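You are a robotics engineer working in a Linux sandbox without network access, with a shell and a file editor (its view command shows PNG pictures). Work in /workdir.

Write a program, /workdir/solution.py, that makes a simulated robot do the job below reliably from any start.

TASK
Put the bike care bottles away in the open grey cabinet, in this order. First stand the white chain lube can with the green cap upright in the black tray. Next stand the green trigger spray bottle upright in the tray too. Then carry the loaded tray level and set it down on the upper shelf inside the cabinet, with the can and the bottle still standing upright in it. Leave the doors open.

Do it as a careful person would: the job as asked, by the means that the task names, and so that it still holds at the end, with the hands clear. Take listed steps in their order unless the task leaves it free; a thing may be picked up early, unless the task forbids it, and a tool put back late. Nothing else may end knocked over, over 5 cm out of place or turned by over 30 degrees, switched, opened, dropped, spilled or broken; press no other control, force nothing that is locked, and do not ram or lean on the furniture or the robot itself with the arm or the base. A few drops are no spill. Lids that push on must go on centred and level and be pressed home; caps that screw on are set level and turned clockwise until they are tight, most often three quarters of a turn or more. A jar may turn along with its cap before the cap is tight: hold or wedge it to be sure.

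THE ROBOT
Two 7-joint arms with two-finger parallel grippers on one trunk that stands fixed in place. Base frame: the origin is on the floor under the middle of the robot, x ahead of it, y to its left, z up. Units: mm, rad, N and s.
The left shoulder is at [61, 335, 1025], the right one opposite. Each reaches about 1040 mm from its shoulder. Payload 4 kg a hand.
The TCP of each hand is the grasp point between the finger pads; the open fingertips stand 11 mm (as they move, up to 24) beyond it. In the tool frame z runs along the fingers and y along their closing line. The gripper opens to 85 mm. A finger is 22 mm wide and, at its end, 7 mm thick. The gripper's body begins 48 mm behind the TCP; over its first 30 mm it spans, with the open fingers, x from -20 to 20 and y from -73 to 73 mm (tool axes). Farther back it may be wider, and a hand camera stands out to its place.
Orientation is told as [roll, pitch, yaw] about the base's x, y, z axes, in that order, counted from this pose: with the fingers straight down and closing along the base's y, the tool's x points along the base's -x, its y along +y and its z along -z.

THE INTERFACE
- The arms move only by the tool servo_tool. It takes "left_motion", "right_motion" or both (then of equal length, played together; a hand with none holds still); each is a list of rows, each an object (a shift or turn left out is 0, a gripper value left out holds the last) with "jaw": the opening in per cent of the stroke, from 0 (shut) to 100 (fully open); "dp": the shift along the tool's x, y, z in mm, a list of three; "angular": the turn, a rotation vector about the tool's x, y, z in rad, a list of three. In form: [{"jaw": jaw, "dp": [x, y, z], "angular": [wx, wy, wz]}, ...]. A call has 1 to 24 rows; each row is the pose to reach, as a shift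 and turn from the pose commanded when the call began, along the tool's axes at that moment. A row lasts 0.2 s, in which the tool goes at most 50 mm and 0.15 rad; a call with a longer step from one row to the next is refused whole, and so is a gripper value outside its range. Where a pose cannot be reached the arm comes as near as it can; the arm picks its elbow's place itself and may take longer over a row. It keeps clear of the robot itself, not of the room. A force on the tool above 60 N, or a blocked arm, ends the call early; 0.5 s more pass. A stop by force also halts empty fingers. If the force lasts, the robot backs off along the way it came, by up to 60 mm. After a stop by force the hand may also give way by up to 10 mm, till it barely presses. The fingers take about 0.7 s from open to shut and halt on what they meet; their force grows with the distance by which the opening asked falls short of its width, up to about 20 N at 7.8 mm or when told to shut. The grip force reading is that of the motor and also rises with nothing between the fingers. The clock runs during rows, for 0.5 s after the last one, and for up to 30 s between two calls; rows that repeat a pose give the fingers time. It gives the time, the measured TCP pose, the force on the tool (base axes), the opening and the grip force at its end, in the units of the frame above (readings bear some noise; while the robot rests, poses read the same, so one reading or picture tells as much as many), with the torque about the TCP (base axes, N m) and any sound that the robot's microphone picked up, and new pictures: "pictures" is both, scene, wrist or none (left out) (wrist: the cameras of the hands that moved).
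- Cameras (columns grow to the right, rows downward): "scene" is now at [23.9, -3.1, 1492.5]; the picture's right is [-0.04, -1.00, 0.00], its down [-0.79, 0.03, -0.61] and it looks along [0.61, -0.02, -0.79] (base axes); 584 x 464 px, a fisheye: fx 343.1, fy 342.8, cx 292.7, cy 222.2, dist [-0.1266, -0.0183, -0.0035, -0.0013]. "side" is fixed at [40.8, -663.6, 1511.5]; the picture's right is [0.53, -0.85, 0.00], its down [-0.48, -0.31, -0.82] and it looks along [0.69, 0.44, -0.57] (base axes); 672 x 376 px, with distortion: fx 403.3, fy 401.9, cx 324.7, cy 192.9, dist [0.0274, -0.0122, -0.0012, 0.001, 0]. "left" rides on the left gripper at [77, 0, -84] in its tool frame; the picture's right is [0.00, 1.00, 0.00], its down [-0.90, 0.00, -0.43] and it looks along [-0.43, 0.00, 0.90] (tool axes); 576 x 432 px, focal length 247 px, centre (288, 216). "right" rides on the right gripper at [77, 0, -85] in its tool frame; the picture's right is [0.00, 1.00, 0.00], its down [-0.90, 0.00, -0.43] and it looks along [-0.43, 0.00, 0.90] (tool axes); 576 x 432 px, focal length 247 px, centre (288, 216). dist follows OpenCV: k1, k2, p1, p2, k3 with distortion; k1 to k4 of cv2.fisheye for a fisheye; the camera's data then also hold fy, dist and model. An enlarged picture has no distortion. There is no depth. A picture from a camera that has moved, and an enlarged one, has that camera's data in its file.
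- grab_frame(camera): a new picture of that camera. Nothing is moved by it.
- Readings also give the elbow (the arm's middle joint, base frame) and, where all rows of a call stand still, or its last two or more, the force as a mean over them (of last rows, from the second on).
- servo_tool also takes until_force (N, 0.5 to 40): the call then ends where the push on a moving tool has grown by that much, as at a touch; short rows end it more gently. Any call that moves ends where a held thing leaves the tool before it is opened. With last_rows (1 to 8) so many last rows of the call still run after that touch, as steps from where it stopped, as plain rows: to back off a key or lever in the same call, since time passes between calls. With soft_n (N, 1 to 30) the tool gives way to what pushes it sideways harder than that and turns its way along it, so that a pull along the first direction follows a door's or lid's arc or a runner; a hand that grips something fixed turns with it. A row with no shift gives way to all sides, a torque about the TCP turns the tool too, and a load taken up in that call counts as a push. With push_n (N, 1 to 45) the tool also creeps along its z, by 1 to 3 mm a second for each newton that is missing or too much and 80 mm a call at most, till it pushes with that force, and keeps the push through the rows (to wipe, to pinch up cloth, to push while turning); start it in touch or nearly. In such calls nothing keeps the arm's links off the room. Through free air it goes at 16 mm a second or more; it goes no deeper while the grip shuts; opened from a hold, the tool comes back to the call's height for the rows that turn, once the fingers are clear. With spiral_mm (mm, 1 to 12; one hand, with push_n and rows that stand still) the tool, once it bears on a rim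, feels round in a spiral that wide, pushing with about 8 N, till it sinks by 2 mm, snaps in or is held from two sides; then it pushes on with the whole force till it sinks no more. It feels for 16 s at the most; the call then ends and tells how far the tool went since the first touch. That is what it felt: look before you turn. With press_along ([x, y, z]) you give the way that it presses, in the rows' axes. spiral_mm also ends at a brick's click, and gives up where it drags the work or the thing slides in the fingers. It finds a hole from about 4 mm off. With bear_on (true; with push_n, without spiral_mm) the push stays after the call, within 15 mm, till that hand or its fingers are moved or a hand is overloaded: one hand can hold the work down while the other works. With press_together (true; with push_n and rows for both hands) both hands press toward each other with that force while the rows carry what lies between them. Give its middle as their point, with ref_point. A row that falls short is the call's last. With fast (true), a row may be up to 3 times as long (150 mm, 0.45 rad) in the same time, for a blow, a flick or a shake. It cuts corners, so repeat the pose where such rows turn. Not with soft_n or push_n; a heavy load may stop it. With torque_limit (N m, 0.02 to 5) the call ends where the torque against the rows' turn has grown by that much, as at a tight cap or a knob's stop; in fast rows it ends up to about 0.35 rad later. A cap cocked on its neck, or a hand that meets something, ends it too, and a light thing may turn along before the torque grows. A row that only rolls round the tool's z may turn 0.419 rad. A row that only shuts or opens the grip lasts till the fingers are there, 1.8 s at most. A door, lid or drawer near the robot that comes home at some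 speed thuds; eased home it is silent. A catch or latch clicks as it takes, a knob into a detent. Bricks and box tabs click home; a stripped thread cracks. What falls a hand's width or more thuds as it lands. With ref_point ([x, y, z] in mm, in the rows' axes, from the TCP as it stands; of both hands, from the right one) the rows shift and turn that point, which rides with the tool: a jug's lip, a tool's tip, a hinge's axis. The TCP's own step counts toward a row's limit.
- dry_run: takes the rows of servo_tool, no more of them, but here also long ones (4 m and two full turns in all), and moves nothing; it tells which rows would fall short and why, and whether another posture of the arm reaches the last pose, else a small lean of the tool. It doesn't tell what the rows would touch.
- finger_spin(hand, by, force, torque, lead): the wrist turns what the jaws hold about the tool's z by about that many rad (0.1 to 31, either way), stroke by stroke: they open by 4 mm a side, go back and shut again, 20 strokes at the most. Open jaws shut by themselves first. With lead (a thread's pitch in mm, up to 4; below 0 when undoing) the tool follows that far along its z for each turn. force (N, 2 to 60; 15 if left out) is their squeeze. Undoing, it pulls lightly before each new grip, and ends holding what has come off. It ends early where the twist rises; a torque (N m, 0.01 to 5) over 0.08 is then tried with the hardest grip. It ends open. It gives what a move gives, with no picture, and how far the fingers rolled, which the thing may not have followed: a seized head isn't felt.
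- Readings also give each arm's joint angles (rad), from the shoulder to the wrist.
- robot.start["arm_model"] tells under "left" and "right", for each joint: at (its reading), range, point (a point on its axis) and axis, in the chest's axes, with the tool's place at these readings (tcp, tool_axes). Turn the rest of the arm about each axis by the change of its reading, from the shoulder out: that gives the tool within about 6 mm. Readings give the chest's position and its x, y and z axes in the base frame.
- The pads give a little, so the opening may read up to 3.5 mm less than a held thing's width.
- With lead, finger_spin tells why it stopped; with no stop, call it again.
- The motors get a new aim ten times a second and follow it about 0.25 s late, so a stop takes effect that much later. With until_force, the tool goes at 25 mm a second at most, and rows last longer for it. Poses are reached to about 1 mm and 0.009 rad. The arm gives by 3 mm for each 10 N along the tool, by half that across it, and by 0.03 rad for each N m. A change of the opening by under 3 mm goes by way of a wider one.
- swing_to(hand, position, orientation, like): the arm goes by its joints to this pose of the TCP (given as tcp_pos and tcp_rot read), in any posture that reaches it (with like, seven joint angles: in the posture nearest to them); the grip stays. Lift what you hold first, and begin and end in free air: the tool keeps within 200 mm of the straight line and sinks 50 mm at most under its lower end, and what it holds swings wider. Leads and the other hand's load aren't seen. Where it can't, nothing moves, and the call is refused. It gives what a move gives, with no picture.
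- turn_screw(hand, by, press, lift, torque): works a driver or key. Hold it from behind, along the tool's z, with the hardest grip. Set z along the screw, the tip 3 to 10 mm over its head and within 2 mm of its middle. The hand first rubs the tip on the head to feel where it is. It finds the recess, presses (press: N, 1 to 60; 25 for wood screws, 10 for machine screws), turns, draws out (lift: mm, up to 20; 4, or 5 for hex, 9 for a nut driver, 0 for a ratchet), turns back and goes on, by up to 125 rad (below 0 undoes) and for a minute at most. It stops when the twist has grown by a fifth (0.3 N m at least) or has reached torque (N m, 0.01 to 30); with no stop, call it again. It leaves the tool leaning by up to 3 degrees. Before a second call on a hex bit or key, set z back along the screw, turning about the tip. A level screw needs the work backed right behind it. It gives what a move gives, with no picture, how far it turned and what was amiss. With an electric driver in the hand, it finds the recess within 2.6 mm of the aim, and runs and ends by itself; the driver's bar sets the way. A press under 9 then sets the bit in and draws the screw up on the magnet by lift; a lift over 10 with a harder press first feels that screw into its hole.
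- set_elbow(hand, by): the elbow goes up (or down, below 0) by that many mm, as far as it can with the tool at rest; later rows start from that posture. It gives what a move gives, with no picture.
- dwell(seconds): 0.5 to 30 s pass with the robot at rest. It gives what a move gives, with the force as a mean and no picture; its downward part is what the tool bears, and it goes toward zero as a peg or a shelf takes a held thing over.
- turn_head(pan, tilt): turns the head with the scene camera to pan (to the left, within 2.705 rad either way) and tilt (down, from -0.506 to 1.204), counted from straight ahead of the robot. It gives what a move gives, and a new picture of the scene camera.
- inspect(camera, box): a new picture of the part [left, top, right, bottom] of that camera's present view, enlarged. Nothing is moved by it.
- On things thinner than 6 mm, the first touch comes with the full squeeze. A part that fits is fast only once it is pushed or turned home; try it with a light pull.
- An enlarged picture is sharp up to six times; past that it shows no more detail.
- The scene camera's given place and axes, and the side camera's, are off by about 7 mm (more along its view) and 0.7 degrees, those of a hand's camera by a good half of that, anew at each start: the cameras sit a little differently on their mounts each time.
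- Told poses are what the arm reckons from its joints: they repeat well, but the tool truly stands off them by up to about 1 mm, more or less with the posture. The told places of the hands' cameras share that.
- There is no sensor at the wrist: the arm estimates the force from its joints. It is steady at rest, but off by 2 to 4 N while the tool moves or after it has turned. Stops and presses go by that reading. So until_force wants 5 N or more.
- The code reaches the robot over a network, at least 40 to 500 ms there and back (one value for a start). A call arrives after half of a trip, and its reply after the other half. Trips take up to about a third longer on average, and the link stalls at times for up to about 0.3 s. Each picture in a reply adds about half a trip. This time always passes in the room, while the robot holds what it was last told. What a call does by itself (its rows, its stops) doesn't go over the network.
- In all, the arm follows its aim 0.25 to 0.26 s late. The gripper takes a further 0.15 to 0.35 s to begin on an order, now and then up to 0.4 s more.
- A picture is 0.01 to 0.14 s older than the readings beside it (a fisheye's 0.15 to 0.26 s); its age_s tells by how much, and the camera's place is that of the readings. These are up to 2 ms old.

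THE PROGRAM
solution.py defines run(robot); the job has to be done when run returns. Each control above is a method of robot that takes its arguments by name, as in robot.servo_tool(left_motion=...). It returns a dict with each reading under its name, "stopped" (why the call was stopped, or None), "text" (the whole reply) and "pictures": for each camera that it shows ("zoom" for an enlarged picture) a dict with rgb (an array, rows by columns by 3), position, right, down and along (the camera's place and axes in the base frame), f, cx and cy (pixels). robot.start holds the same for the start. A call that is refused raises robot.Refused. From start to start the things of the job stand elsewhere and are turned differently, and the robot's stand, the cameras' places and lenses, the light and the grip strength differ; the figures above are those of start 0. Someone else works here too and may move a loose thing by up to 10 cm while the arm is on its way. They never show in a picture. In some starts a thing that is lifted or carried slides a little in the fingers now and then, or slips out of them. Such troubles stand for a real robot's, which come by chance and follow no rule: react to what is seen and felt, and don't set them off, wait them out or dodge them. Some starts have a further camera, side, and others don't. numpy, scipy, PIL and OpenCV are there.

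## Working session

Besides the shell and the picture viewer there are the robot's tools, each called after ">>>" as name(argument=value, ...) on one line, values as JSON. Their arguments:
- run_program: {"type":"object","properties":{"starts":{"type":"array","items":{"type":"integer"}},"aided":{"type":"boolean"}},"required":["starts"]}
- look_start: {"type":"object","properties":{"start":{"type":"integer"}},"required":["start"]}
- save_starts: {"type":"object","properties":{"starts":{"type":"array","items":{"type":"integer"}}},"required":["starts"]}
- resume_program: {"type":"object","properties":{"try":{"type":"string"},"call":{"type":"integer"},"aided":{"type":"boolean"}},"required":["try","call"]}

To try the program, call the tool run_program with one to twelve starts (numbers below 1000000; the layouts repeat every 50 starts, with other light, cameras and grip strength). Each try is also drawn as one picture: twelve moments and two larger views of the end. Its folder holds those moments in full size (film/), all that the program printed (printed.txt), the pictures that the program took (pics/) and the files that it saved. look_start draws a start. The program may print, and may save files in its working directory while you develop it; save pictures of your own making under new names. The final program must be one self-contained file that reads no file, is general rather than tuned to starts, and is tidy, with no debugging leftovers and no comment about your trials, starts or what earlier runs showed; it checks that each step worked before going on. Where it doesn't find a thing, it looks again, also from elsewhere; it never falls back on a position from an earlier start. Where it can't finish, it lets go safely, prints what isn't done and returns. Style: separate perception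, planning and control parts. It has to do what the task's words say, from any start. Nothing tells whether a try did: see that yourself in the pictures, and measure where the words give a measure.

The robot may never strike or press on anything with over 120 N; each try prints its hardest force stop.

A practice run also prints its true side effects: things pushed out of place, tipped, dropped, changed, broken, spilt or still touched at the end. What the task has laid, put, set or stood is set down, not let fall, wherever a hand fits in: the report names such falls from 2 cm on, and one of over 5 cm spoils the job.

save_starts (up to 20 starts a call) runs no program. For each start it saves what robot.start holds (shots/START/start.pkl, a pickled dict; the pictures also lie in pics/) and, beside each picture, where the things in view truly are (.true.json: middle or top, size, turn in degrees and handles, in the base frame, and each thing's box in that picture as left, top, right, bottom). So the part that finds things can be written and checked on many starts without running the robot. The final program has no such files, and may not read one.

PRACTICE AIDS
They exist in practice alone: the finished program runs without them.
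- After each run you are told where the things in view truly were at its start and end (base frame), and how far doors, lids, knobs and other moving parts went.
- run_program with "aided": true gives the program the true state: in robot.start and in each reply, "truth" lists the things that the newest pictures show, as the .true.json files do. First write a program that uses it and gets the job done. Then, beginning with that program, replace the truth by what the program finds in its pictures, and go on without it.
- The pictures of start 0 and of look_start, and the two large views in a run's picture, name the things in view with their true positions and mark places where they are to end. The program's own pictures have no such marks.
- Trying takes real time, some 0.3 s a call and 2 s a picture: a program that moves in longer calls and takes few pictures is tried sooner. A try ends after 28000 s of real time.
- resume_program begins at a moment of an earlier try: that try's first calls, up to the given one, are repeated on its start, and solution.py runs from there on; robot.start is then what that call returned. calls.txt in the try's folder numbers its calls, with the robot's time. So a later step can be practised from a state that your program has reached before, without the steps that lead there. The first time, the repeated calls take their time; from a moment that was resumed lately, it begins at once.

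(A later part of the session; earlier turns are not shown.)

```bash
cd /workdir && cat src/c_plan.py
```

```text
# ======================================================================================
# Planning
# ======================================================================================
# Every candidate motion gets a comfort: 1 where all clearances and joint limits have the room
# that is wished for, 0 where one of them has none.

LINK_ROOM, HAND_ROOM, JOINT_ROOM = 36.0, 16.0, 0.22
SHOULDER_LIMIT, TORQUE_ROOM = 34.0, 4.0                     # N m
GOOD, DECENT, FAIR, BARE = 0.85, 0.62, 0.35, 0.15
TRAY_OPENING, WALL_THICK, CARRY_STANDOFF = 26.0, 8.0, 65.0
CARRY_SPLAY = 5.5 * DEG         # the hands lean outward beyond the walls, to stay clear of the load
CARRY_LIFT, ENTRY_LIFT = 18.0, 36.0        # how high the tray goes over the ground, and over the shelf's edge
# The way down the cabinet's front: the x of the tray's far rim, and the height of its foot.
DESCENT = ((-22.0, TOP_Z + CARRY_LIFT + 6), (-22.0, 825.0), (-4.0, 785.0), (-4.0, 625.0))
# The hands that carry the loaded tray, each with the sign of its wall's y: both hands, wherever both fit.
CARRIERS = ({"left": 1, "right": -1}, {"right": 1}, {"right": -1}, {"left": 1}, {"left": -1})
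SHELF_PRISM = 1
EASY_POSTURE = np.array([-0.5, 0.5, -0.4, 1.6, 0.0, 0.0, 0.6])      # of either arm: elbow up and out, camera on top
HEAD, GAZE = np.array([24.0, 0.0, 1492.0]), np.array([-0.2, 0.0, 0.98])     # GAZE: past the fingers, in the tool frame

Grips = namedtuple("Grips", "tools costs opening width standoff")   # tools: in the thing's frame
Pick = namedtuple("Pick", "side joints grip")                       # joints: at the standoff
Route = namedtuple("Route", "poses comfort")                        # poses of the carried thing
Carry = namedtuple("Carry", "picks route")


def can_grips():
    """Round the can's body, below its cap."""
    azimuth, dip = grid(np.arange(0, 360, 15) * DEG, np.array([15, 26]) * DEG)
    tools = turn("z", azimuth) @ shift(-4, 0, 96) @ pointing(0, dip)
    return Grips(tools, 0 * dip, STROKE, 66.0, 95.0)


def bottle_grips():
    """On the bottle's broad sides, from either end or up to well off its long axis."""
    end, offset, dip = grid([0, np.pi], np.arange(-45, 46, 7.5) * DEG, np.array([10, 16, 23]) * DEG)
    tools = turn("z", end + offset) @ shift(-3, 0, 78) @ pointing(0, dip)
    body = hand_balls(60.0)[FINGER_BALLS:]
    room = prism_distance(carried(tools, body[:, :3]), thing_prisms("bottle", np.eye(4))[2:]) - body[:, 3]
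    clear = room.min(-1) > 12                               # of the trigger and the nozzle
    return Grips(tools[clear], 0.6 * np.abs(offset[clear]), STROKE, 58.0, 105.0)


def wall_grips(wall, lean, splay=0.0, flip=0.0, along=0.0):
    """Pinching a wall of the tray; wall counts quarter turns from the one at +y."""
    distance = np.where(np.asarray(wall) % 2, TRAY_WALL[0], TRAY_WALL[1])
    return (turn("z", wall * np.pi / 2) @ shift(along, distance, 24) @ turn("x", -WALL_SLOPE)
            @ turn("y", -lean) @ turn("x", -splay) @ pointing(0, np.pi / 2) @ turn("z", flip) @ shift(0, 0, -11))


def rim_grips():
    """One hand on any wall of the empty tray."""
    wall, lean, flip = grid(range(4), np.arange(-50, 51, 12.5) * DEG, [0, np.pi])
    return Grips(wall_grips(wall, lean, flip=flip), 0.05 * (wall % 2), 34.0, WALL_THICK, 75.0)


def carry_grips(carriers, balance):
    """For each carrying hand: on its wall at the load's centre of mass, leaning toward -x; a lone hand goes deeper."""
    lean, deeper = np.arange(16, 49, 4) * DEG, shift(0, 0, -3.0 * (len(carriers) == 1))
    return {side: Grips(deeper @ wall_grips(1 - sign, sign * lean, CARRY_SPLAY, np.pi * (sign < 0), sign * balance),
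                        0.1 * np.abs(lean - 26 * DEG), TRAY_OPENING, WALL_THICK, CARRY_STANDOFF)
            for side, sign in carriers.items()}


def can_seat(carriers):
    """The can's x and y in the tray: in its far half, and by a lone hand's wall, to twist that hand less."""
    return np.array([47.0, 34.0 * sum(carriers.values())])


def tray_extent(yaw):
    """How far the turned tray reaches along x."""
    return TRAY_HALF[0] * np.abs(np.cos(yaw)) + TRAY_HALF[1] * np.abs(np.sin(yaw))


def edge_distance(points):
    """How far beyond the edge of the top each point of the cabinet's frame lies; below 0 over the top."""
    return (np.abs(points[..., :2] - [TOP_DEPTH / 2, 0]) - [TOP_DEPTH / 2, TOP_HALF]).max(-1)


def backed(tool, distance):
    return tool @ shift(0, 0, -distance)


def sampled(poses, step=30.0, angle=0.1):
    """Closely spaced poses along the straight ways through a list of poses or stacks of them."""
    poses = np.broadcast_arrays(*poses)
    pieces = [poses[0][None]]
    for a, b in zip(poses, poses[1:]):
        distance, spin = gap(a, b)
        count = int(np.ceil(max(distance.max() / step, spin.max() / angle, 1)))
        pieces.append(between(a, b, np.arange(1, count + 1) / count))
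    return np.concatenate(pieces)


def prism_distance(points, prisms):
    """The distance of each point (..., 3) from the nearest prism."""
    flat = points.reshape(-1, 3).T.astype(np.float32)
    nearest = np.full(flat.shape[1], np.inf, np.float32)
    for pose, half, radius in prisms:
        local = inverse(pose).astype(np.float32)
        over = np.abs(local[:3, :3] @ flat + local[:3, 3:]) - np.float32(half - [radius, radius, 0])[:, None]
        x, y, z = np.maximum(over, 0) ** 2
        nearest = np.minimum(nearest, np.maximum(np.sqrt(x + y) - np.float32(radius), 0) ** 2 + z)
    return np.sqrt(nearest).reshape(points.shape[:-1])


def ball_distance(points, centres, radii):
    """The distance of each point (..., P, 3) from the nearest of the balls (..., B, 3)."""
    nearest = np.full(points.shape[:-1], np.inf)
    for i, radius in enumerate(radii):
        offset = points - centres[..., i, None, :]
        nearest = np.minimum(nearest, np.sqrt(np.einsum("...i,...i", offset, offset)) - radius)
    return nearest


GRIPS = {"can": can_grips(), "bottle": bottle_grips(), "tray": rim_grips()}
# Things are kept low, in case they slip: how high over the top each is moved, and how high it crosses the rim.
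LIFT, RIM_LIFT = {"can": 20.0, "bottle": 20.0, "tray": 14.0}, 48.0
RIM_BERTH = 60.0
STRETCH, RIM_STRETCH = 170.0, 25.0         # how far a held thing goes between two looks


class Planner:
    """Finds motions for one state of the robot and the room. It moves nothing."""

    def __init__(self, arms, joints, openings, things, clutter, failed):
        self.arms, self.joints, self.openings = arms, joints, openings
        self.failed, self.seed = failed, len(failed)            # for each setback, the picks that led to it
        self.things, self.clutter = things, clutter
        self.cabinet = things["cabinet"]
        base = np.eye(4)
        self.fixed = furniture_prisms(self.cabinet) + list(clutter) + [
            prism(base, (-95, 171), (-465, 465), (712, 741)),           # the robot's plate,
            prism(base, (-110, 110), (-110, 110), (0, 712), 110),       # its column,
            prism(base, (-85, -25), (-30, 30), (741, 1400), 30),        # its neck
            prism(base, (-140, 75), (-110, 110), (1400, 1580), 90)]     # and its head
        self.posts = {side: prism(shift(*arm.shoulder[:2]), (-52, 52), (-52, 52), (741, 1075), 52)
                      for side, arm in arms.items()}

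    def imagining(self, **things):
        """A planner for the same robot with some things standing elsewhere."""
        return Planner(self.arms, self.joints, self.openings, {**self.things, **things}, self.clutter, self.failed)

    # ---- judging postures and paths

    def loose_prisms(self, without=()):
        """The room that the loose things take up; one that is not found yet may be anywhere on the top."""
        if any(name not in self.things for name in WEIGHT):
            return [prism(self.cabinet, (0, TOP_DEPTH), (-TOP_HALF, TOP_HALF), (TOP_Z, TOP_Z + BOTTLE_HEIGHT))]
        return [p for name in WEIGHT if name not in without for p in thing_prisms(name, self.things[name])]

    def comfort(self, side, joints, opening, without=(), shared=False, berth=0.0):
        """Comfort of each posture.

        without names the things that are in hand. shared means that the other arm bears half their weight
        and is checked elsewhere. berth is extra room to keep from the loose things.
        """
        arm, other = self.arms[side], SIDES[side == "left"]
        centres, radii = arm.balls(joints, opening)
        room = np.minimum(prism_distance(centres, self.fixed + [self.posts[other]]),
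                          prism_distance(centres, self.loose_prisms(without)) - berth)
        outer = centres[..., UPPER_ARM_BALLS + 4:, :]
        room[..., UPPER_ARM_BALLS + 4:] = np.minimum(room[..., UPPER_ARM_BALLS + 4:], np.minimum(
            prism_distance(outer, [self.posts[side]]), ball_distance(outer, centres[..., :4:2, :], radii[:4:2])))
        if not shared:
            far_centres, far_radii = self.arms[other].balls(self.joints[other], self.openings[other])
            room = np.minimum(room, ball_distance(centres, far_centres[::2], far_radii[::2] + 12))
        wished = np.where(np.arange(len(radii)) < len(LINK_BALLS) - 2, LINK_ROOM, HAND_ROOM)
        ratios = (room - radii) / wished
        ratios[..., len(LINK_BALLS):len(LINK_BALLS) + 2] += 0.6         # fingertips work close to things
        load = sum(WEIGHT[name] for name in without) / (2 if shared else 1)
        strength = (SHOULDER_LIMIT - arm.shoulder_torque(joints, load)) / TORQUE_ROOM
        return np.minimum(np.minimum(ratios.min(-1), arm.slack(joints) / JOINT_ROOM), np.minimum(strength, 1.0))

    def reach_comfort(self, side, tools):
        """A quick upper bound on the comfort at tool poses, from where the wrist has to be."""
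        arm = self.arms[side]
        wrist = arm.wrist_reach(tools)
        reach = length(wrist)
        forearm = np.stack([wrist, wrist - 55 * unit(wrist)]) + arm.shoulder
        room = np.minimum(*prism_distance(forearm, self.fixed)) - 48
        return np.minimum(np.minimum((reach - 243) / 65, (731 - reach) / 18), np.minimum(room / LINK_ROOM, 1.0))

    def load_comfort(self, name, poses, prisms):
        balls = thing_balls(name)
        room = prism_distance(carried(poses, balls[:, :3]), prisms) - balls[:, 3]
        return np.minimum(room.min(-1) / HAND_ROOM, 1.0)

    def trace(self, side, joints, tools):
        """The postures that servoing through the tool poses (T, N) leads to, and which ones get through."""
        path, through = [], np.ones(len(joints), bool)
        for tool in tools:
            following, met = self.arms[side].track(joints, tool, 2)
            through &= met & (np.abs(following - joints).max(-1) < 0.4)
            path.append(joints := following)
        return np.array(path), through

    def follow(self, side, joints, tools, opening, without=(), shared=False):
        """The joint paths along tool poses (T, N), and the least comfort on each."""
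        path, through = self.trace(side, joints, tools)
        comfort = np.full(len(joints), -1.0)
        if through.any():
            comfort[through] = self.comfort(side, path[:, through], opening, without, shared).min(0)
        return path, comfort

    def effort(self, side, joints):
        """A cost for postures far from the present and the easy one, near a failed one, or hard to swing to."""
        far = np.abs(joints - self.joints[side]) + np.abs(joints - EASY_POSTURE)
        tried = sum(np.exp(-length(joints - pick.joints))
                    for pick in itertools.chain(*self.failed) if pick.side == side)
        return 0.012 * far.sum(-1) + 0.4 * tried + 0.2 * (1 - sureness(joints))

    # ---- moving an empty hand

    def transit(self, side, goal):
        """Postures to swing through on the way to a goal posture, or None."""
        arm, start, rng = self.arms[side], self.joints[side], np.random.default_rng(self.seed)
        ends = np.array([start, goal])
        for berth, count in ((45, 0), (45, 120), (20, 160), (0, 200), (0, 400)):
            scatter = rng.uniform(0.1, 0.7, (count, 1)) * rng.normal(size=(count, 7))
            stops = start + rng.beta(0.6, 0.6, (count, 1)) * (goal - start) + scatter
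            stops = np.clip(stops, arm.low + 0.3, arm.high - 0.3)
            stops = np.vstack([ends, stops[sureness(stops) > 0.8]])
            firsts = np.flatnonzero(self.clear_swings(side, start, stops, ends, berth))
            lasts = np.flatnonzero(self.clear_swings(side, stops, goal, ends, berth))
            first, last = grid(firsts, lasts)
            ways = np.stack([stops[0 * first], stops[first], stops[last], stops[0 * last + 1]], 1)
            strides = length(np.diff(ways, axis=1))
            costs = (strides + 0.3 * (strides > 0)).sum(1)
            tried = best_first(-costs - 1.5 * rng.random(len(costs)) * (strides[:, 1] > 0), 200)
            clear = tried[self.clear_swings(side, ways[tried, 1], ways[tried, 2], ends, berth)]
            if len(clear):
                best = clear[costs[clear].argmin()]
                return list(ways[best, 1:][strides[best] > 0]) or [goal]
        return None

    def clear_swings(self, side, starts, goals, ends, berth):
        """Which swings have room all the way; near the transit's ends, no more is asked than there is."""
        starts, goals = np.broadcast_arrays(starts, goals)
        at_ends = self.comfort(side, ends, self.openings[side], berth=berth)
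        clear = np.ones(len(starts), bool)
        for steps in (4, 11, 47):
            if clear.any():
                path = np.linspace(starts[clear], goals[clear], steps)
                from_ends = length(path[..., None, :] - ends)
                needed = np.minimum((at_ends - 0.1 + (1.5 + berth / 10) * from_ends).min(-1), 0.98)
                clear[clear] = (self.comfort(side, path, self.openings[side], berth=berth) >= needed).all(0)
        return clear

    def legs(self, side, way):
        """A transit cut into legs that get shorter toward its end, to look again after each."""
        corners = np.array([self.joints[side], *way])
        marks = np.linspace(0, len(way), 40 * len(way) + 1)
        path = np.array([np.interp(marks, np.arange(len(corners)), column) for column in corners.T]).T
        steps = length(np.diff(origin(self.arms[side].forward(path)[0]), axis=0))
        left = np.append(np.cumsum(steps[::-1])[::-1], 0)
        cuts = np.unique([1 + (np.abs(left - rest) - 200 * sureness(path))[1:].argmin()
                          for rest in (230, 110) if left[0] > rest + 70])
        kept = np.union1d(np.flatnonzero(marks % 1 == 0)[1:], cuts).astype(int)
        return [list(leg) for leg in np.split(path[kept], np.searchsorted(kept, cuts) + 1) if len(leg)]

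    def retreat(self, side):
        """The tool pose to which a straight move takes the hand farthest from everything, or None."""
        arm, joints, opening = self.arms[side], self.joints[side], self.openings[side]
        tool = arm.forward(joints)[0]
< truncated lines 266-342 >
...s[live]
            path, on_way = self.follow(side, joints[live], tools, grips.width, [name])
            way_out = sampled([tools[-1], backed(tools[-1], grips.standoff)])
            _, on_way_out = self.follow(side, path[-1], way_out, grips.opening, [name])
            comfort[live] = np.minimum(comfort[live], np.minimum(on_way, on_way_out))
        return poses, comfort

    def best_route(self, side, name, joints, holds, goals, costs, least):
        """The best of the paired holds and goals: (its index, its route, its score), or None."""
        best = None
        costs = costs + 0.04 * gap(self.things[name], goals)[1]
        for detour in (0, 70, -70, 140, -140, 220, -220):
            poses, comfort = self.routes(side, name, joints, holds, goals, detour, least)
            score = np.where(comfort > least, comfort - costs - abs(detour) / 2000, -np.inf)
            i = score.argmax()
            if comfort[i] > least and (best is None or score[i] > best[2]):
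                best = i, Route(poses[:, i], comfort[i]), score[i]
            if best and best[1].comfort > GOOD:
                break
        return best

    def transfer(self, name, goals):
        """The best pick from which the thing can be put at one of the goals: (pick, route), or None."""
        grips, options = GRIPS[name], []
        for side in SIDES:
            index, ready, holding, comfort = self.approaches(side, name, grips)
            costs = grips.costs[index] + self.effort(side, ready) + 1 - comfort
            pick, goal = grid(np.arange(len(index)), np.arange(len(goals)))
            costs = costs[pick]
            bound = self.reach_comfort(side, raised(goals[goal], LIFT[name]) @ grips.tools[index[pick]])
            spin = gap(self.things[name], goals)[1][goal]
            variety = 0.15 * np.random.default_rng(self.seed).random(len(pick))
            keep = best_first(bound - costs - 0.04 * spin - variety, 260)
            keep = keep[bound[keep] > FAIR]
            pick, goal = pick[keep], goal[keep]
            found = len(keep) and self.best_route(side, name, holding[pick], grips.tools[index[pick]],
                                                  goals[goal], costs[keep], FAIR)
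            if found:
                i, route, score = pick[found[0]], found[1], found[2]
                options.append((score, Pick(side, ready[i], grips.tools[index[i]]),
                                route._replace(comfort=min(route.comfort, comfort[i]))))
        return max(options, key=lambda option: option[0])[1:] if options else None

    def onward(self, side, name, hold, goals):
        """The route for a thing that is already in the hand, if need be to a goal turned a little; or None."""
        for yaws in ([0], [-7, 7], [-14, 14]):
            ends = np.concatenate([goals @ turn("z", yaw * DEG) for yaw in yaws])
            found = self.best_route(side, name, np.tile(self.joints[side], (len(ends), 1)),
                                    np.tile(hold, (len(ends), 1, 1)), ends, np.zeros(len(ends)), BARE)
            if found:
                return found[1]
        return None

    def stopover(self, name, goals=None):
        """A transfer to a free spot on the top, with goals to one from which they can be reached; or None."""
        x, y, yaw = grid(np.arange(70, 321, 50), np.arange(-300, 301, 50), np.arange(0, 360, 30) * DEG)
        spots = self.cabinet @ placed(x, y, TOP_Z, yaw)
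        spots = spots[prism_distance(origin(spots), self.loose_prisms([name])) > 90]
        for _ in range(12):
            plan = self.transfer(name, spots)
            if not plan:
                break
            spot = plan[1].poses[-1]
            further = plan if goals is None else self.imagining(**{name: spot}).transfer(name, goals)
            if further and further[1].comfort > DECENT:
                return plan
            distance, spin = gap(spot, spots)
            spots = spots[distance + 100 * spin > 110]
        return None

    def stretches(self, name, path):
        """A path cut into stretches, very short ones where the thing would meet the tray's wall if it slid down."""
        path = sampled(path, 5.0, 0.05)
        distance, spin = gap(path[:-1], path[1:])
        foot = foot_balls(name)
        room = (self.rim_distance(path[1:, None] @ shift(*foot[:, :3].T)) - foot[:, 3]).min(-1)
        at_wall = (np.abs(room + 5) < 18) & (name != "tray")
        gone = np.cumsum(np.maximum(distance, 100 * spin) / np.where(at_wall, RIM_STRETCH, STRETCH))
        marks = np.linspace(0, gone[-1], int(gone[-1]) + 2)[1:-1]
        return np.split(path[1:], np.searchsorted(gone, marks) + 1)

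    def spot_nearby(self, name):
        """The held thing's pose, made level, above the nearest spot where it can stand on the top or in the tray."""
        pose, shifts = self.things[name], level_shifts(self.cabinet, 130, 5)
        poses = shift(*shifts.T) @ placed(*origin(pose), yaw_of(pose))
        foot, standing = foot_balls(name), at_height(poses, TOP_Z + TRAY_FLOOR)
        on_top = edge_distance(carried(inverse(self.cabinet) @ standing, foot[:, :3])) + foot[:, 3] < 0
        in_tray = np.abs(carried(inverse(self.things["tray"]) @ standing, foot[:, :3])[..., :2])
        inside = (in_tray + foot[:, 3:] < FLOOR_HALF).all((1, 2))
        room = np.where(inside, self.load_comfort(name, standing, self.loose_prisms([name, "tray"])),
                        self.load_comfort(name, standing, self.loose_prisms([name])))
        return poses[(length(shifts) + 1000 * ~((room > 0.4) & on_top.all(1))).argmin()]

    # ---- carrying the loaded tray

    def balance(self):
        """The x in the tray's frame at which it is pinched: the fingertips come to lie under its centre of mass."""
        places = [origin(inverse(self.things["tray"]) @ self.things[name])[0] for name in WEIGHT]
        return np.average(places, weights=list(WEIGHT.values())) - 4

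    def firm_under(self, name, poses):
        """Whether a thing, if it were set down from each of these poses, would stand on the top or the shelf."""
        x, _, z = origin(inverse(self.cabinet) @ poses).T
        return x > np.where(z > TOP_Z - 100, 0, SHELF_FRONT) + (60 if name == "tray" else 20)

    def tray_ways(self, grips):
        """Likely ways (T, N) for the tray down the cabinet's front and onto the shelf, and a score for each."""
        y, yaw = grid(np.arange(-200, 261, 20), np.arange(-45, 46, 15) * DEG)
        descents = np.array([placed(x - tray_extent(yaw), y, z, yaw) for x, z in DESCENT])
        descents, down = self.promising(descents, grips, 0.25 * np.abs(yaw))
        inset, y, yaw = grid([0, 8], np.arange(-220, 221, 15), np.array([-20, -10, 0, 10, 20, 30, 45]) * DEG)
        x = SHELF_FRONT + inset + tray_extent(yaw)
        entries = np.array([placed(-40, y, SHELF_Z + ENTRY_LIFT, yaw), placed(x - 30, y, SHELF_Z + CARRY_LIFT, yaw),
                            placed(x, y, SHELF_Z + CARRY_LIFT - 3, yaw), placed(x, y, SHELF_Z, yaw)])
        entries, inward = self.promising(entries, grips, 0.6 * np.abs(yaw) + 0.1 * (inset == 0))
        first, second = grid(np.arange(descents.shape[1]), np.arange(entries.shape[1]))
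        ways = np.concatenate([descents[:, first], entries[:, second]])
        comfort = np.minimum(down[first], inward[second]).max(-1).min(-1)
        distance, spin = gap(descents[-1, first], entries[0, second])
        score = comfort - distance / 2500 - 0.1 * spin + 0.03 * np.random.default_rng(self.seed).random(len(comfort))
        return ways[:, comfort > 0], score[comfort > 0]

    def promising(self, stretches, grips, costs):
        """The best of some stretches (T, N) of the tray's way, and a rating for each hand's every grip."""
        stretches = self.cabinet @ stretches
        trays = sampled(list(stretches), 70.0)
        around = [p for i, p in enumerate(self.fixed) if i != SHELF_PRISM] + list(self.posts.values())
        fit = np.minimum(self.load_comfort("tray", trays, around).min(0) + 0.4, 1.0)
        reach = np.stack([self.reach_comfort(side, trays[:, :, None] @ grips[side].tools).min(0) for side in grips], 1)
        rating = np.minimum(reach, fit[:, None, None]) - costs[:, None, None]
        keep = best_first(rating.max(-1).min(-1) + 0.5 * rating.mean(-1).min(-1), 50)
        return stretches[:, keep], rating[keep]

    def carry(self, carriers, attempts=24, enough=GOOD):
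        """These hands' picks and the tray's route to the shelf, or None."""
        start, grips = self.things["tray"], carry_grips(carriers, self.balance())
        entries = {side: self.approaches(side, "tray", grips[side], LOAD, shared=len(grips) == 2) for side in grips}
        if not all(len(entry[0]) for entry in entries.values()):
            return None
        best, (ways, scores) = None, self.tray_ways(grips)
        for _ in range(min(attempts, len(scores))):
            i = scores.argmax()
            found = self.best_picks([start, raised(start, CARRY_LIFT), *ways[:, i]], grips, entries)
            comfort = found.route.comfort if found else FAIR - 0.1
            if found and (best is None or comfort > best.route.comfort):
                best = found
            if comfort > enough:
                break
            distance, spin = gap(ways[:, i, None], ways)
            scores -= 0.5 * (1 - comfort) * np.exp(-distance / 60 - spin / 0.2).mean(0)     # like ways fare alike
            scores[i] = -np.inf
        return best

    def best_picks(self, poses, grips, entries):
        """The carry with the picks that take the tray through the poses most comfortably, or None."""
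        trays, tracks, shared = sampled(poses), [], len(entries) == 2
        for side, (index, ready, holding, comfort) in entries.items():
            tools = trays[:, None] @ grips[side].tools[index]
            tools = np.concatenate([tools, sampled([tools[-1], backed(tools[-1], CARRY_STANDOFF)])[1:]])
            path, on_way = self.follow(side, holding, tools, TRAY_OPENING, WEIGHT, shared)
            comfort = np.minimum(np.minimum(comfort, on_way), self.links_comfort(side, path[:len(trays)], trays))
            score = comfort - grips[side].costs[index] - 0.5 * self.effort(side, ready)
            keep = [i for i in best_first(score, 8) if comfort[i] > FAIR]
            if not keep:
                return None
            tracks.append(([Pick(side, ready[i], grips[side].tools[index[i]]) for i in keep],
                           comfort[keep], score[keep], *self.arms[side].balls(path[:, keep], TRAY_OPENING)))
        picks, comforts, scores, centres, (radii, *_) = zip(*tracks)
        comfort, score = comforts[0], scores[0]
        if shared:
            left, right = np.broadcast_arrays(centres[0][:, :, None], centres[1][:, None])
            apart = (ball_distance(left, right, radii) - radii).min((0, -1)) / LINK_ROOM
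            comfort, score = np.minimum(np.minimum.outer(*comforts), apart), np.add.outer(*scores)
        best = np.unravel_index((comfort + 0.5 * score).argmax(), comfort.shape)
        if comfort[best] <= FAIR:
            return None
        return Carry([options[i] for options, i in zip(picks, best)], Route(poses, comfort[best]))

    def links_comfort(self, side, path, trays):
        """How well the arm's links keep clear of what stands in the tray, along joint paths (T, N)."""
        centres, radii = self.arms[side].balls(path, TRAY_OPENING)
        links = slice(len(LINK_BALLS) - 2)
        as_at_start = carried((self.things["tray"] @ inverse(trays))[:, None], centres[..., links, :])
        return (prism_distance(as_at_start, self.loose_prisms(["tray"])) - radii[links]).min((0, -1)) / LINK_ROOM

    # ---- where the tray is loaded

    def loading_places(self, carriers):
        """Tray poses near the front of the top, the most promising first, and no two much alike."""
        x, y, yaw = grid(np.arange(105, 266, 20), np.arange(-160, 241, 20), np.arange(-30, 46, 15) * DEG)
        places = np.concatenate([self.things["tray"][None], self.cabinet @ placed(x, y, TOP_Z, yaw)])
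        local = inverse(self.cabinet) @ places
        balls = thing_balls("tray")
        room = (prism_distance(carried(places, balls[:, :3]), self.loose_prisms(["tray"])) - balls[:, 3]).min(-1)
        distance, spin = gap(self.things["tray"], places)
        reach = np.min([self.reach_comfort(side, raised(places, CARRY_LIFT)[:, None] @ grips.tools[2:6])
                        for side, grips in carry_grips(carriers, 0.0).items()], (0, 2))
        score = (np.minimum(room / 50, reach) - 0.25 * np.abs(yaw_of(local)) - origin(local)[:, 0] / 1000
                 - np.abs(origin(local)[:, 1] - 50) / 1200 - distance / 4000 - 0.03 * spin)
        score[0] += 0.35
        usable = (room > 22) & (reach > FAIR)
        while usable.any():
            place = places[np.where(usable, score, -np.inf).argmax()]
            distance, spin = gap(place, places)
            usable &= distance + 150 * spin > 55
            yield place

    def seats(self, name, carriers):
        """The poses in which the can may stand in the tray's far half, or the bottle before it."""
        tray = self.things["tray"]
        if name == "can":
            return tray @ placed(*can_seat(carriers), TRAY_FLOOR, np.arange(0, 360, 15) * DEG)
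        can_front = origin(inverse(tray) @ self.things["can"])[0] - CAN_RADIUS
        return tray @ placed((can_front - FLOOR_HALF[0]) / 2, 0, TRAY_FLOOR, np.array([0, np.pi]))

    def loading_place(self):
        """The best tray pose found from which the rest of the job can be done, and the hands that carry it then."""
        for carriers in CARRIERS:
            rated = []
            for place in itertools.islice(self.loading_places(carriers), 10):
                rated.append((self.rate_place(place, carriers), place))
                if rated[-1][0] > DECENT:
                    break
            comfort, place = max(rated, key=lambda pair: pair[0], default=(0, None))
            if comfort > FAIR:
                return place, carriers
        raise Failure("there is no place at which the tray can be loaded")

    def rate_place(self, place, carriers):
        """The least comfort of bringing the tray to a place, loading it there and carrying it off in these hands."""
        planner, comfort = self, 1.0
        for name in ("tray", *LOAD):
            goals = either_way(place) if name == "tray" else planner.seats(name, carriers)
            if name != "tray" or not np.allclose(place, self.things["tray"]):
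                plan = planner.transfer(name, goals)
                if not plan and name == "tray":
                    return 0.0
                comfort = min(comfort, plan[1].comfort if plan else FAIR + 0.01)      # it would take a stopover
            planner = planner.imagining(**{name: goals[0]})
        carry = planner.carry(carriers, 12, min(comfort, DECENT))
        return min(comfort, carry.route.comfort) if carry else 0.0
```

```bash
cd /workdir && sed -n 262,345p src/c_plan.py
```

```text
    def retreat(self, side):
        """The tool pose to which a straight move takes the hand farthest from everything, or None."""
        arm, joints, opening = self.arms[side], self.joints[side], self.openings[side]
        tool = arm.forward(joints)[0]
        back, up, aside, out = grid([0, 60, 120, 180], [0, 50, 100], [-50, 0, 50], [0, 100])
        ends = self.cabinet @ shift(-back, aside, up) @ inverse(self.cabinet) @ backed(tool, out)
        path, through = self.trace(side, np.tile(joints, (len(ends), 1)), sampled([tool, ends], 20.0))
        comfort = self.comfort(side, path, opening)
        safe = through & (comfort.min(0) >= np.minimum(comfort[0] - 0.05, FAIR))
        score = (self.comfort(side, path[-1], opening, berth=60.0) + 1.5 * np.minimum(comfort.min(0), GOOD)
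                 - (back + up + np.abs(aside) + out) / 2000)
        return ends[np.where(safe, score, -np.inf).argmax()] if safe.any() else None

    def way_to_lookout(self, side, elsewhere=False):
        """The transit to a posture that leaves the head a free view while the hand's camera sees the top, or None."""
        arm, outward = self.arms[side], 1 if side == "left" else -1
        joints = EASY_POSTURE + np.random.default_rng(self.seed).normal(0, 0.65, (12000, 7))
        joints = joints[arm.slack(joints) > 0.3]
        tools = arm.forward(joints)[0]
        view = origin(self.cabinet @ shift(200, 60 * outward, TOP_Z + 50)) - origin(tools)
        aim = np.arccos(np.clip((unit(view) * (tools[:, :3, :3] @ GAZE)).sum(1), -1, 1))
        aside = outward * origin(inverse(self.cabinet) @ tools)[:, 1]
        score = (-np.maximum(aim - 0.25, 0) - np.abs(length(view) - 560) / 1000 - np.maximum(400 - aside, 0) / 400
                 + 0.3 * tools[:, 2, 0] - 2 * self.effort(side, joints))
        if elsewhere:
            score -= gap(arm.forward(self.joints[side])[0], tools)[0] < 150
        keep = best_first(score, 300)
        joints, comfort = joints[keep], self.comfort(side, joints[keep], STROKE, berth=80.0)
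        sights = carried(self.cabinet, origin(shift(*grid([0, 400], np.linspace(-340, 340, 5), [TOP_Z, TOP_Z + 200]))))
        centres, radii = arm.balls(joints, STROKE)
        hiding = np.array([blocked(HEAD, sights, np.column_stack([balls, radii + 25]), ()).mean() for balls in centres])
        ranked = best_first(score[keep] + comfort - 3 * hiding, 4)
        return next(filter(None, (self.transit(side, joints[i]) for i in ranked if comfort[i] > FAIR)), None)

    # ---- picking a thing up and putting it down

    def approaches(self, side, name, grips, without=(), shared=False):
        """All ways into the grips: (grip's index, joints at the standoff, joints in the grip, comfort)."""
        tools = self.things[name] @ grips.tools
        usable = np.flatnonzero(self.reach_comfort(side, tools) > FAIR)
        index, ready = self.arms[side].postures(backed(tools[usable], grips.standoff))
        comfort = self.comfort(side, ready, grips.opening, without, shared)
        index, ready, comfort = usable[index][comfort > FAIR], ready[comfort > FAIR], comfort[comfort > FAIR]
        if not len(index):
            return index, ready, ready, comfort
        way_in = sampled([backed(tools[index], grips.standoff), tools[index]])
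        path, on_way = self.follow(side, ready, way_in, grips.opening, (name, *without), shared)
        comfort = np.minimum(comfort, on_way)
        return tuple(a[comfort > FAIR] for a in (index, ready, path[-1], comfort))

    def rim_distance(self, poses):
        """How far beside the tray each pose is."""
        return length(np.maximum(np.abs(origin(inverse(self.things["tray"]) @ poses)[..., :2]) - TRAY_HALF, 0))

    def hover_poses(self, name, goals, detour):
        """The lifted thing's poses (T, N) from above its start to above the goals, with a detour to the side."""
        first, last = at_height(self.things[name], TOP_Z), at_height(goals, TOP_Z)
        before = last
        if name == "bottle" and length(origin(first) - origin(last)).min() > 40:    # it comes in toward the can
            away = (origin(goals) - origin(self.things["can"])) * [1, 1, 0]
            before = from_parts(origin(last) + unit(away) * np.clip(105 - length(away), 0, 30)[:, None],
                                last[..., :3, :3])
        sideways = np.cross(unit(origin(before) - origin(first)), [0, 0, 1]) * detour
        middle = shift(*np.moveaxis(sideways, -1, 0)) @ between(first, before, [0.2, 0.8])
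        poses = sampled([first, *middle, before, last])
        near = (name != "tray") * np.clip((RIM_BERTH + 30 - self.rim_distance(poses)) / 30, 0, 1)
        return raised(poses, LIFT[name] + near * (RIM_LIFT - LIFT[name]))

    def routes(self, side, name, joints, holds, goals, detour, least):
        """The thing's poses, and the comfort of carrying it from each hold to the goal beside it and letting go."""
        hover, grips = self.hover_poses(name, goals, detour), GRIPS[name]
        poses = np.array(np.broadcast_arrays(self.things[name], *hover, goals))
        inland = -edge_distance(origin(inverse(self.cabinet) @ hover)).max(0)
        free = self.load_comfort(name, hover, self.loose_prisms([name]) + self.fixed[2:5]) + 0.2
        leaving = np.maximum(1 - length(origin(hover) - origin(hover[0])) / 80, 0)
        free += leaving * np.maximum(FAIR + 0.1 - free[0], 0)           # it may start in touch with another thing
        comfort = np.min([self.reach_comfort(side, poses @ holds).min(0), np.maximum(inland / 40, FAIR + 0.05),
                          free.min(0)], 0)
        live = np.flatnonzero(comfort > least)
        if len(live):
            tools = poses[:, live] @ holds[live]
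            path, on_way = self.follow(side, joints[live], tools, grips.width, [name])
            way_out = sampled([tools[-1], backed(tools[-1], grips.standoff)])
            _, on_way_out = self.follow(side, path[-1], way_out, grips.opening, [name])
```

```bash
cd /workdir && cat src/e_job.py
```

```text
# ======================================================================================
# The job
# ======================================================================================

MAX_STEPS, MAX_TRIES = 24, 6
TOUCH_FORCE, LOADED_TOUCH_FORCE = 6.0, 12.0
SNAG_FORCE = 7.0                # ends a move in which the held thing slides down onto the top, before it is dragged
EMPTY_WIDTH = 1.2
HELD_WIDTH = {"can": (58, 71), "bottle": (42, 76), "tray": (EMPTY_WIDTH, 15)}
HIGHEST_HOLD = {"can": 112.0, "bottle": 91.0, "tray": 43.0}     # the TCP's height on a thing that has slid
AIM = {"can": (2.5, 2.5 * DEG), "bottle": (2.5, 2.5 * DEG), "tray": (8.0, 4 * DEG)}     # near enough to a goal


def shifted(before, after):
    distance, spin = gap(before, after)
    return distance > 14 or spin > 12 * DEG


class Job:
    """Looks, takes the next step that is due, and looks again, until all is done."""

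    def __init__(self, robot):
        self.driver = Driver(robot)
        self.sight = Sight(self.driver)
        self.things = self.sight.things
        self.place, self.carriers = None, None  # where the tray is to be loaded, and the hands that then carry it
        self.parked = set()
        self.held, self.holds = None, {}        # the thing in hand, and each holding tool's pose in its frame
        self.riders = []                # what stands on it
        self.ajar = {}                  # the openings that the hands had before they gripped it
        self.picks, self.failed = [], []

    def planner(self):
        return Planner(self.driver.arms, {side: self.driver.joints(side) for side in SIDES},
                       {side: self.driver.opening(side) for side in SIDES},
                       dict(self.things), self.sight.clutter, self.failed)

    # ---- how things stand

    def there(self, *names):
        return all(name in self.things and not self.sight.misses(name) for name in names)

    def over_tray(self, name):
        local = inverse(self.things["tray"]) @ self.things[name]
        return tilt_of(local) < 9 * DEG and (np.abs(origin(local) - [0, 0, TRAY_FLOOR]) < [66, 54, 12]).all()

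    def in_tray(self, name):
        """Whether a thing is seen to stand upright on the tray's floor."""
        return self.there(name, "tray") and self.over_tray(name)

    def seated(self, name):
        """Whether it also leaves room there for the other thing and for the hands."""
        local = inverse(self.things["tray"]) @ self.things[name]
        x, y, _ = origin(local)
        if name == "can":
            return self.in_tray(name) and (np.abs(can_seat(self.carriers) - [x, y]) < [9, 12]).all()
        return self.in_tray(name) and x < -20 and abs(y) < 7.5 and abs(wrapped(yaw_of(local), np.pi)) < 20 * DEG

    def tray_in_place(self):
        if self.place is None:
            return False
        step = inverse(self.place) @ self.things["tray"]
        return length(origin(step)) < 14 and abs(wrapped(yaw_of(step), np.pi)) < 6 * DEG

    def shelved(self):
        if "tray" not in self.things:
            return False
        local = inverse(self.things["cabinet"]) @ self.things["tray"]
        x, y, z = origin(local)
        return x - tray_extent(yaw_of(local)) > SHELF_FRONT - 16 and abs(y) < SHELF_HALF and abs(z - SHELF_Z) < 15

    def undone(self):
        steps = [(self.in_tray("can"), "the can is not seen standing in the tray"),
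                 (self.in_tray("bottle"), "the bottle is not seen standing in the tray"),
                 (self.shelved() and self.there("tray"), "the tray is not seen on the shelf")]
        return [words for done, words in steps if not done]

    # ---- the steps

    def do(self):
        self.sight.find_cabinet()
        self.sight.look()
        for _ in range(MAX_STEPS):
            self.picks = []
            try:
                self.survey()
                self.next_step()
            except Setback as setback:
                print(f"Setback: {setback}.")
                self.failed.append(self.picks)
                if self.held:
                    self.let_go()
                self.sight.look()
            if "tray" in self.things and ground_under(self.things["tray"]) == SHELF_Z:
                return self.withdraw()
        raise Failure("too many steps went wrong")

    def next_step(self):
        loaded = [name for name in LOAD if self.in_tray(name)]
        if loaded and self.place is None:
            return self.set_aside(loaded[-1])
        if not loaded and not self.tray_in_place():
            self.place, self.carriers = self.planner().loading_place()
            if not self.tray_in_place():
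                return self.move("tray", lambda: either_way(self.place))
        for name in LOAD:
            if not self.seated(name):
                return self.move(name, lambda: self.planner().seats(name, self.carriers))
        self.carry_tray()

    def give_up_place(self, reason):
        """Have the tray emptied and loaded somewhere else."""
        self.place = None
        raise Setback(reason)

    def survey(self):
        """Take the hands out of the way and find every thing, from other places if need be."""
        for attempt in range(3):
            for side in SIDES:
                self.park(side, elsewhere=attempt > 0)
            self.sight.look()
            unseen = [name for name in WEIGHT if not self.sight.sees(name)]
            if not unseen:
                if abs(yaw_of(inverse(self.things["cabinet"]) @ self.things["tray"])) > np.pi / 2:
                    self.things["tray"] = self.things["tray"] @ turn("z", np.pi)
                return self.sight.find_clutter()
            self.parked.clear()
        raise Failure(f"the {' and the '.join(unseen)} cannot be found standing on the cabinet")

    def park(self, side, elsewhere):
        if side in self.parked:
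            return
        self.step_back(side)
        self.set_opening(side, STROKE)
        way = self.planner().way_to_lookout(side, elsewhere)
        if way is None:
            raise Setback(f"the {side} hand has no clear way back")
        self.driver.swing(side, way)
        self.parked.add(side)

    def step_back(self, side):
        """Take a hand away from what is near it; if the arm meets something on the way, it returns."""
        here, clear = self.driver.pose(side), self.planner().retreat(side)
        if clear is not None and gap(here, clear)[0] > 10:
            try:
                self.driver.glide({side: [clear]}, STEADY)
            except Setback:
                self.driver.glide({side: [here]}, GENTLE)

    def set_opening(self, side, opening):
        if abs(self.driver.opening(side) - opening) > 1.5:
            self.driver.set_jaws({side: opening})

    def travel(self, pick, opening):
        """Swing a hand to its pick's standoff, watching the things on the way."""
        side, before = pick.side, {name: self.things[name] for name in WEIGHT}
        self.picks.append(pick)
        self.parked.discard(side)
        self.set_opening(side, opening)
        way = self.planner().transit(side, pick.joints)
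        if way is None:
            raise Setback(f"the {side} hand has no clear way there")
        for leg in self.planner().legs(side, way):
            self.driver.swing(side, leg)
            self.watch(before)

    def watch(self, before):
        """Look again, and break off if one of these things has left the pose that it had."""
        self.sight.look()
        for name in self.moved(before):
            raise Setback(f"the {name} is no longer where it was")

    def moved(self, before):
        return [name for name, pose in before.items() if shifted(pose, self.things[name]) or not self.there(name)]

    # ---- holding things

    def grip(self, name, sides):
        self.ajar = {side: self.driver.opening(side) for side in sides}
        self.driver.set_jaws(dict.fromkeys(sides, 0.0))
        if not self.gripping(name, sides):
            self.open_hands()
            raise Setback(f"the fingers missed the {name}")
        self.held = name
        self.riders = [other for other in LOAD if name == "tray" and self.over_tray(other)]
        self.holds = {side: inverse(self.things[name]) @ self.driver.pose(side) for side in sides}

    def open_hands(self):
        self.driver.set_jaws(self.ajar)
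        self.held, self.holds = None, {}

    def gripping(self, name, sides):
        """Whether the fingers are as far apart as in a good grip."""
        narrowest, widest = HELD_WIDTH[name]
        return all(narrowest < self.driver.opening(side) < widest for side in sides)

    def laden(self):
        """The holding hands that still have something between their fingers."""
        return [side for side in self.holds if self.driver.opening(side) > EMPTY_WIDTH]

    def aloft(self):
        """The things that move with the hands."""
        return [self.held, *self.riders]

    def stands(self, felt):
        """Whether the held thing is upright on firm ground; it may seem a little higher if the ground was felt."""
        pose = self.things[self.held]
        height = pose[2, 3] - self.sight.resting(self.held, pose)[2, 3]
        return height < (15 if felt else 7) and tilt_of(pose) < 8 * DEG and self.planner().firm_under(self.held, pose)

    def convey(self, poses, pace, until_force=None, sides=None):
        """Take the held thing through these poses. Tells whether a touch stopped it."""
        holds = {side: self.holds[side] for side in sides or self.holds}
        try:
            return self.driver.glide({side: poses @ hold for side, hold in holds.items()}, pace, until_force)
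        finally:
            seeming = [self.driver.pose(side) @ inverse(hold) for side, hold in holds.items()]
            step = between(seeming[0], seeming[-1], 0.5) @ inverse(self.things[self.held])
            self.things.update({name: step @ self.things[name] for name in self.aloft()})

    def check_hold(self):
        """See how the held thing sits in the fingers now. Returns how far it has slid down since the last check."""
        expected = {name: self.things[name] for name in self.aloft()}
        self.sight.look(self.aloft())
        if not any(map(self.there, self.aloft())):
            self.things.update(expected)
            raise Setback(f"the {self.held} is not seen in the hand")
        self.holds = {side: inverse(self.things[self.held]) @ self.driver.pose(side) for side in self.holds}
        return expected[self.held][2, 3] - self.things[self.held][2, 3]

    def touch_down(self):
        """Lower the hands that still hold the thing till it bears. Tells whether they may be opened."""
        pose, sides = self.things[self.held], self.laden()
        lowest = at_height(pose, min(pose[2, 3], ground_under(pose)) - 14)
        force = LOADED_TOUCH_FORCE if self.riders else TOUCH_FORCE
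        return not sides or self.convey(lowest[None], CREEP, force, sides)

    def take(self, name, picks, standoff, lift):
        """Close in on a thing, grip it and lift it a little, once more if it slides in the fingers."""
        sides, tools = [pick.side for pick in picks], {pick.side: self.things[name] @ pick.grip for pick in picks}
        self.driver.glide({side: backed(tool, standoff * np.array([1, 0.5])) for side, tool in tools.items()}, GENTLE)
        self.watch({name: self.things[name]})
        for _ in range(MAX_TRIES):
            self.driver.glide({pick.side: [from_parts(origin(self.things[name] @ pick.grip), tools[pick.side][:3, :3])]
                               for pick in picks}, GENTLE)
            self.watch({name: self.things[name]})
            self.grip(name, sides)
            self.convey(raised(self.things[name], lift)[None], GENTLE)
            if self.check_hold() < (5 if name == "tray" else 9) and self.gripping(name, sides):
                return
            print(f"The {name} slid in the fingers; gripping it again.")
            self.let_go()
            self.sight.look()
        raise Setback(f"the {name} keeps sliding in the fingers")

    def release(self, standoff):
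        sides = list(self.holds)
        self.open_hands()
        self.driver.glide({side: [backed(self.driver.pose(side), standoff)] for side in sides}, GENTLE)

    def let_go(self):
        """Stand whatever is still in the fingers on the nearest free spot, and open the hands."""
        felt = False
        for _ in range(MAX_TRIES):
            with contextlib.suppress(Setback):
                self.check_hold()
            if self.stands(felt) or not self.laden():
                return self.open_hands()
            with contextlib.suppress(Setback):
                if not self.riders:
                    self.convey(self.planner().spot_nearby(self.held)[None], GENTLE)
                if self.planner().firm_under(self.held, self.things[self.held]):
                    felt = self.touch_down()
        raise Failure(f"the {self.held} cannot be set down")

    # ---- one thing in one hand

    def move(self, name, goals):
        """Stand a thing at one of the poses that goals() gives, or else on a spot from which that can be done."""
        plan = self.planner().transfer(name, goals())
        if plan:
            self.pick_and_place(name, plan[0], goals)
        else:
            self.set_aside(name, goals())

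    def set_aside(self, name, goals=None):
        plan = self.planner().stopover(name, goals)
        if not plan:
            self.give_up_place(f"no grip is found by which to move the {name}")
        self.pick_and_place(name, plan[0], lambda: plan[1].poses[-1:])

    def pick_and_place(self, name, pick, goals):
        grips = GRIPS[name]
        self.travel(pick, grips.opening)
        self.take(name, [pick], grips.standoff, LIFT[name])
        for _ in range(MAX_TRIES):
            if self.bring(name, pick.side, goals()):
                felt = self.touch_down() and name == "tray"         # the others may meet its rim, or each other
                self.check_hold()
                if self.stands(felt):
                    return self.release(grips.standoff)
        raise Setback(f"the {name} does not come to stand")

    def bring(self, name, side, goals):
        """Take the held thing toward a goal, checking the hold on the way. Tells whether it is above one."""
        route = self.planner().onward(side, name, self.holds[side], goals)
        if not route:
            raise Setback(f"there is no way on with the {name}")
        if np.less(gap(self.things[name], route.poses[-2]), AIM[name]).all():
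            return True
        before = {other: self.things[other] for other in WEIGHT if other != name}
        for stretch in self.planner().stretches(name, route.poses[1:-1]):
            snagged = self.convey(stretch, GENTLE, SNAG_FORCE)
            self.check_hold()
            if origin(self.holds[side])[2] > HIGHEST_HOLD[name] or not self.gripping(name, [side]):
                if length((origin(self.things[name]) - origin(route.poses[-1]))[:2]) < 8:
                    return True
                raise Setback(f"the {name} is slipping out of the fingers")
            if snagged or self.moved(before):
                break
        return False

    # ---- the loaded tray

    def carry_tray(self):
        carry = self.planner().carry(self.carriers)
        if not carry:
            self.give_up_place("no way is found for the tray")
        for pick in carry.picks:
            self.travel(pick, TRAY_OPENING)
        way = sampled(carry.route.poses[1:-1], 15.0)
        for _ in range(MAX_TRIES):
            self.take("tray", carry.picks, CARRY_STANDOFF, CARRY_LIFT)
            self.bear(way)
            if not self.touch_down():
                raise Setback("the tray does not come to bear")
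            self.release(CARRY_STANDOFF)
            self.sight.look()
            if self.shelved():
                return
            if ground_under(self.things["tray"]) == TOP_Z or not all(map(self.in_tray, LOAD)):
                break
        raise Setback("the tray had to be set down on the way")

    def bear(self, way):
        """Take the tray along the rest of its way, levelling it anew after each stretch.

        If that goes wrong, it is brought to where there is firm ground under it.
        """
        def reached():
            return gap(self.things["tray"], way)[0].argmin()

        try:
            rest = way[min(reached() + 2, len(way) - 1):]
            *stretches, last = np.array_split(rest, len(rest) // 22 + 1)
            for stretch in stretches:
                self.convey(stretch, STEADY)
                self.check_hold()
            self.convey(last, STEADY)
        except Setback as setback:
            print(f"The carry is broken off: {setback}.")
            firm, here = np.flatnonzero(self.planner().firm_under("tray", way)), reached()
            if here not in firm:
                ahead = not self.gripping("tray", self.holds) and firm[np.abs(firm - here).argmin()] > here
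                self.convey(way[here:] if ahead else way[here::-1], STEADY)

    def withdraw(self):
        """Take both hands away from the tray, and see that all stands as it should."""
        for side in SIDES:
            self.step_back(side)
        self.sight.look()


def run(robot):
    job = Job(robot)
    try:
        job.do()
    except (Failure, Setback) as reason:
        print(f"Stopping: {reason}.")
    undone = job.undone()
    print(f"Not done: {'; '.join(undone)}." if undone else "The loaded tray stands on the upper shelf.")
```

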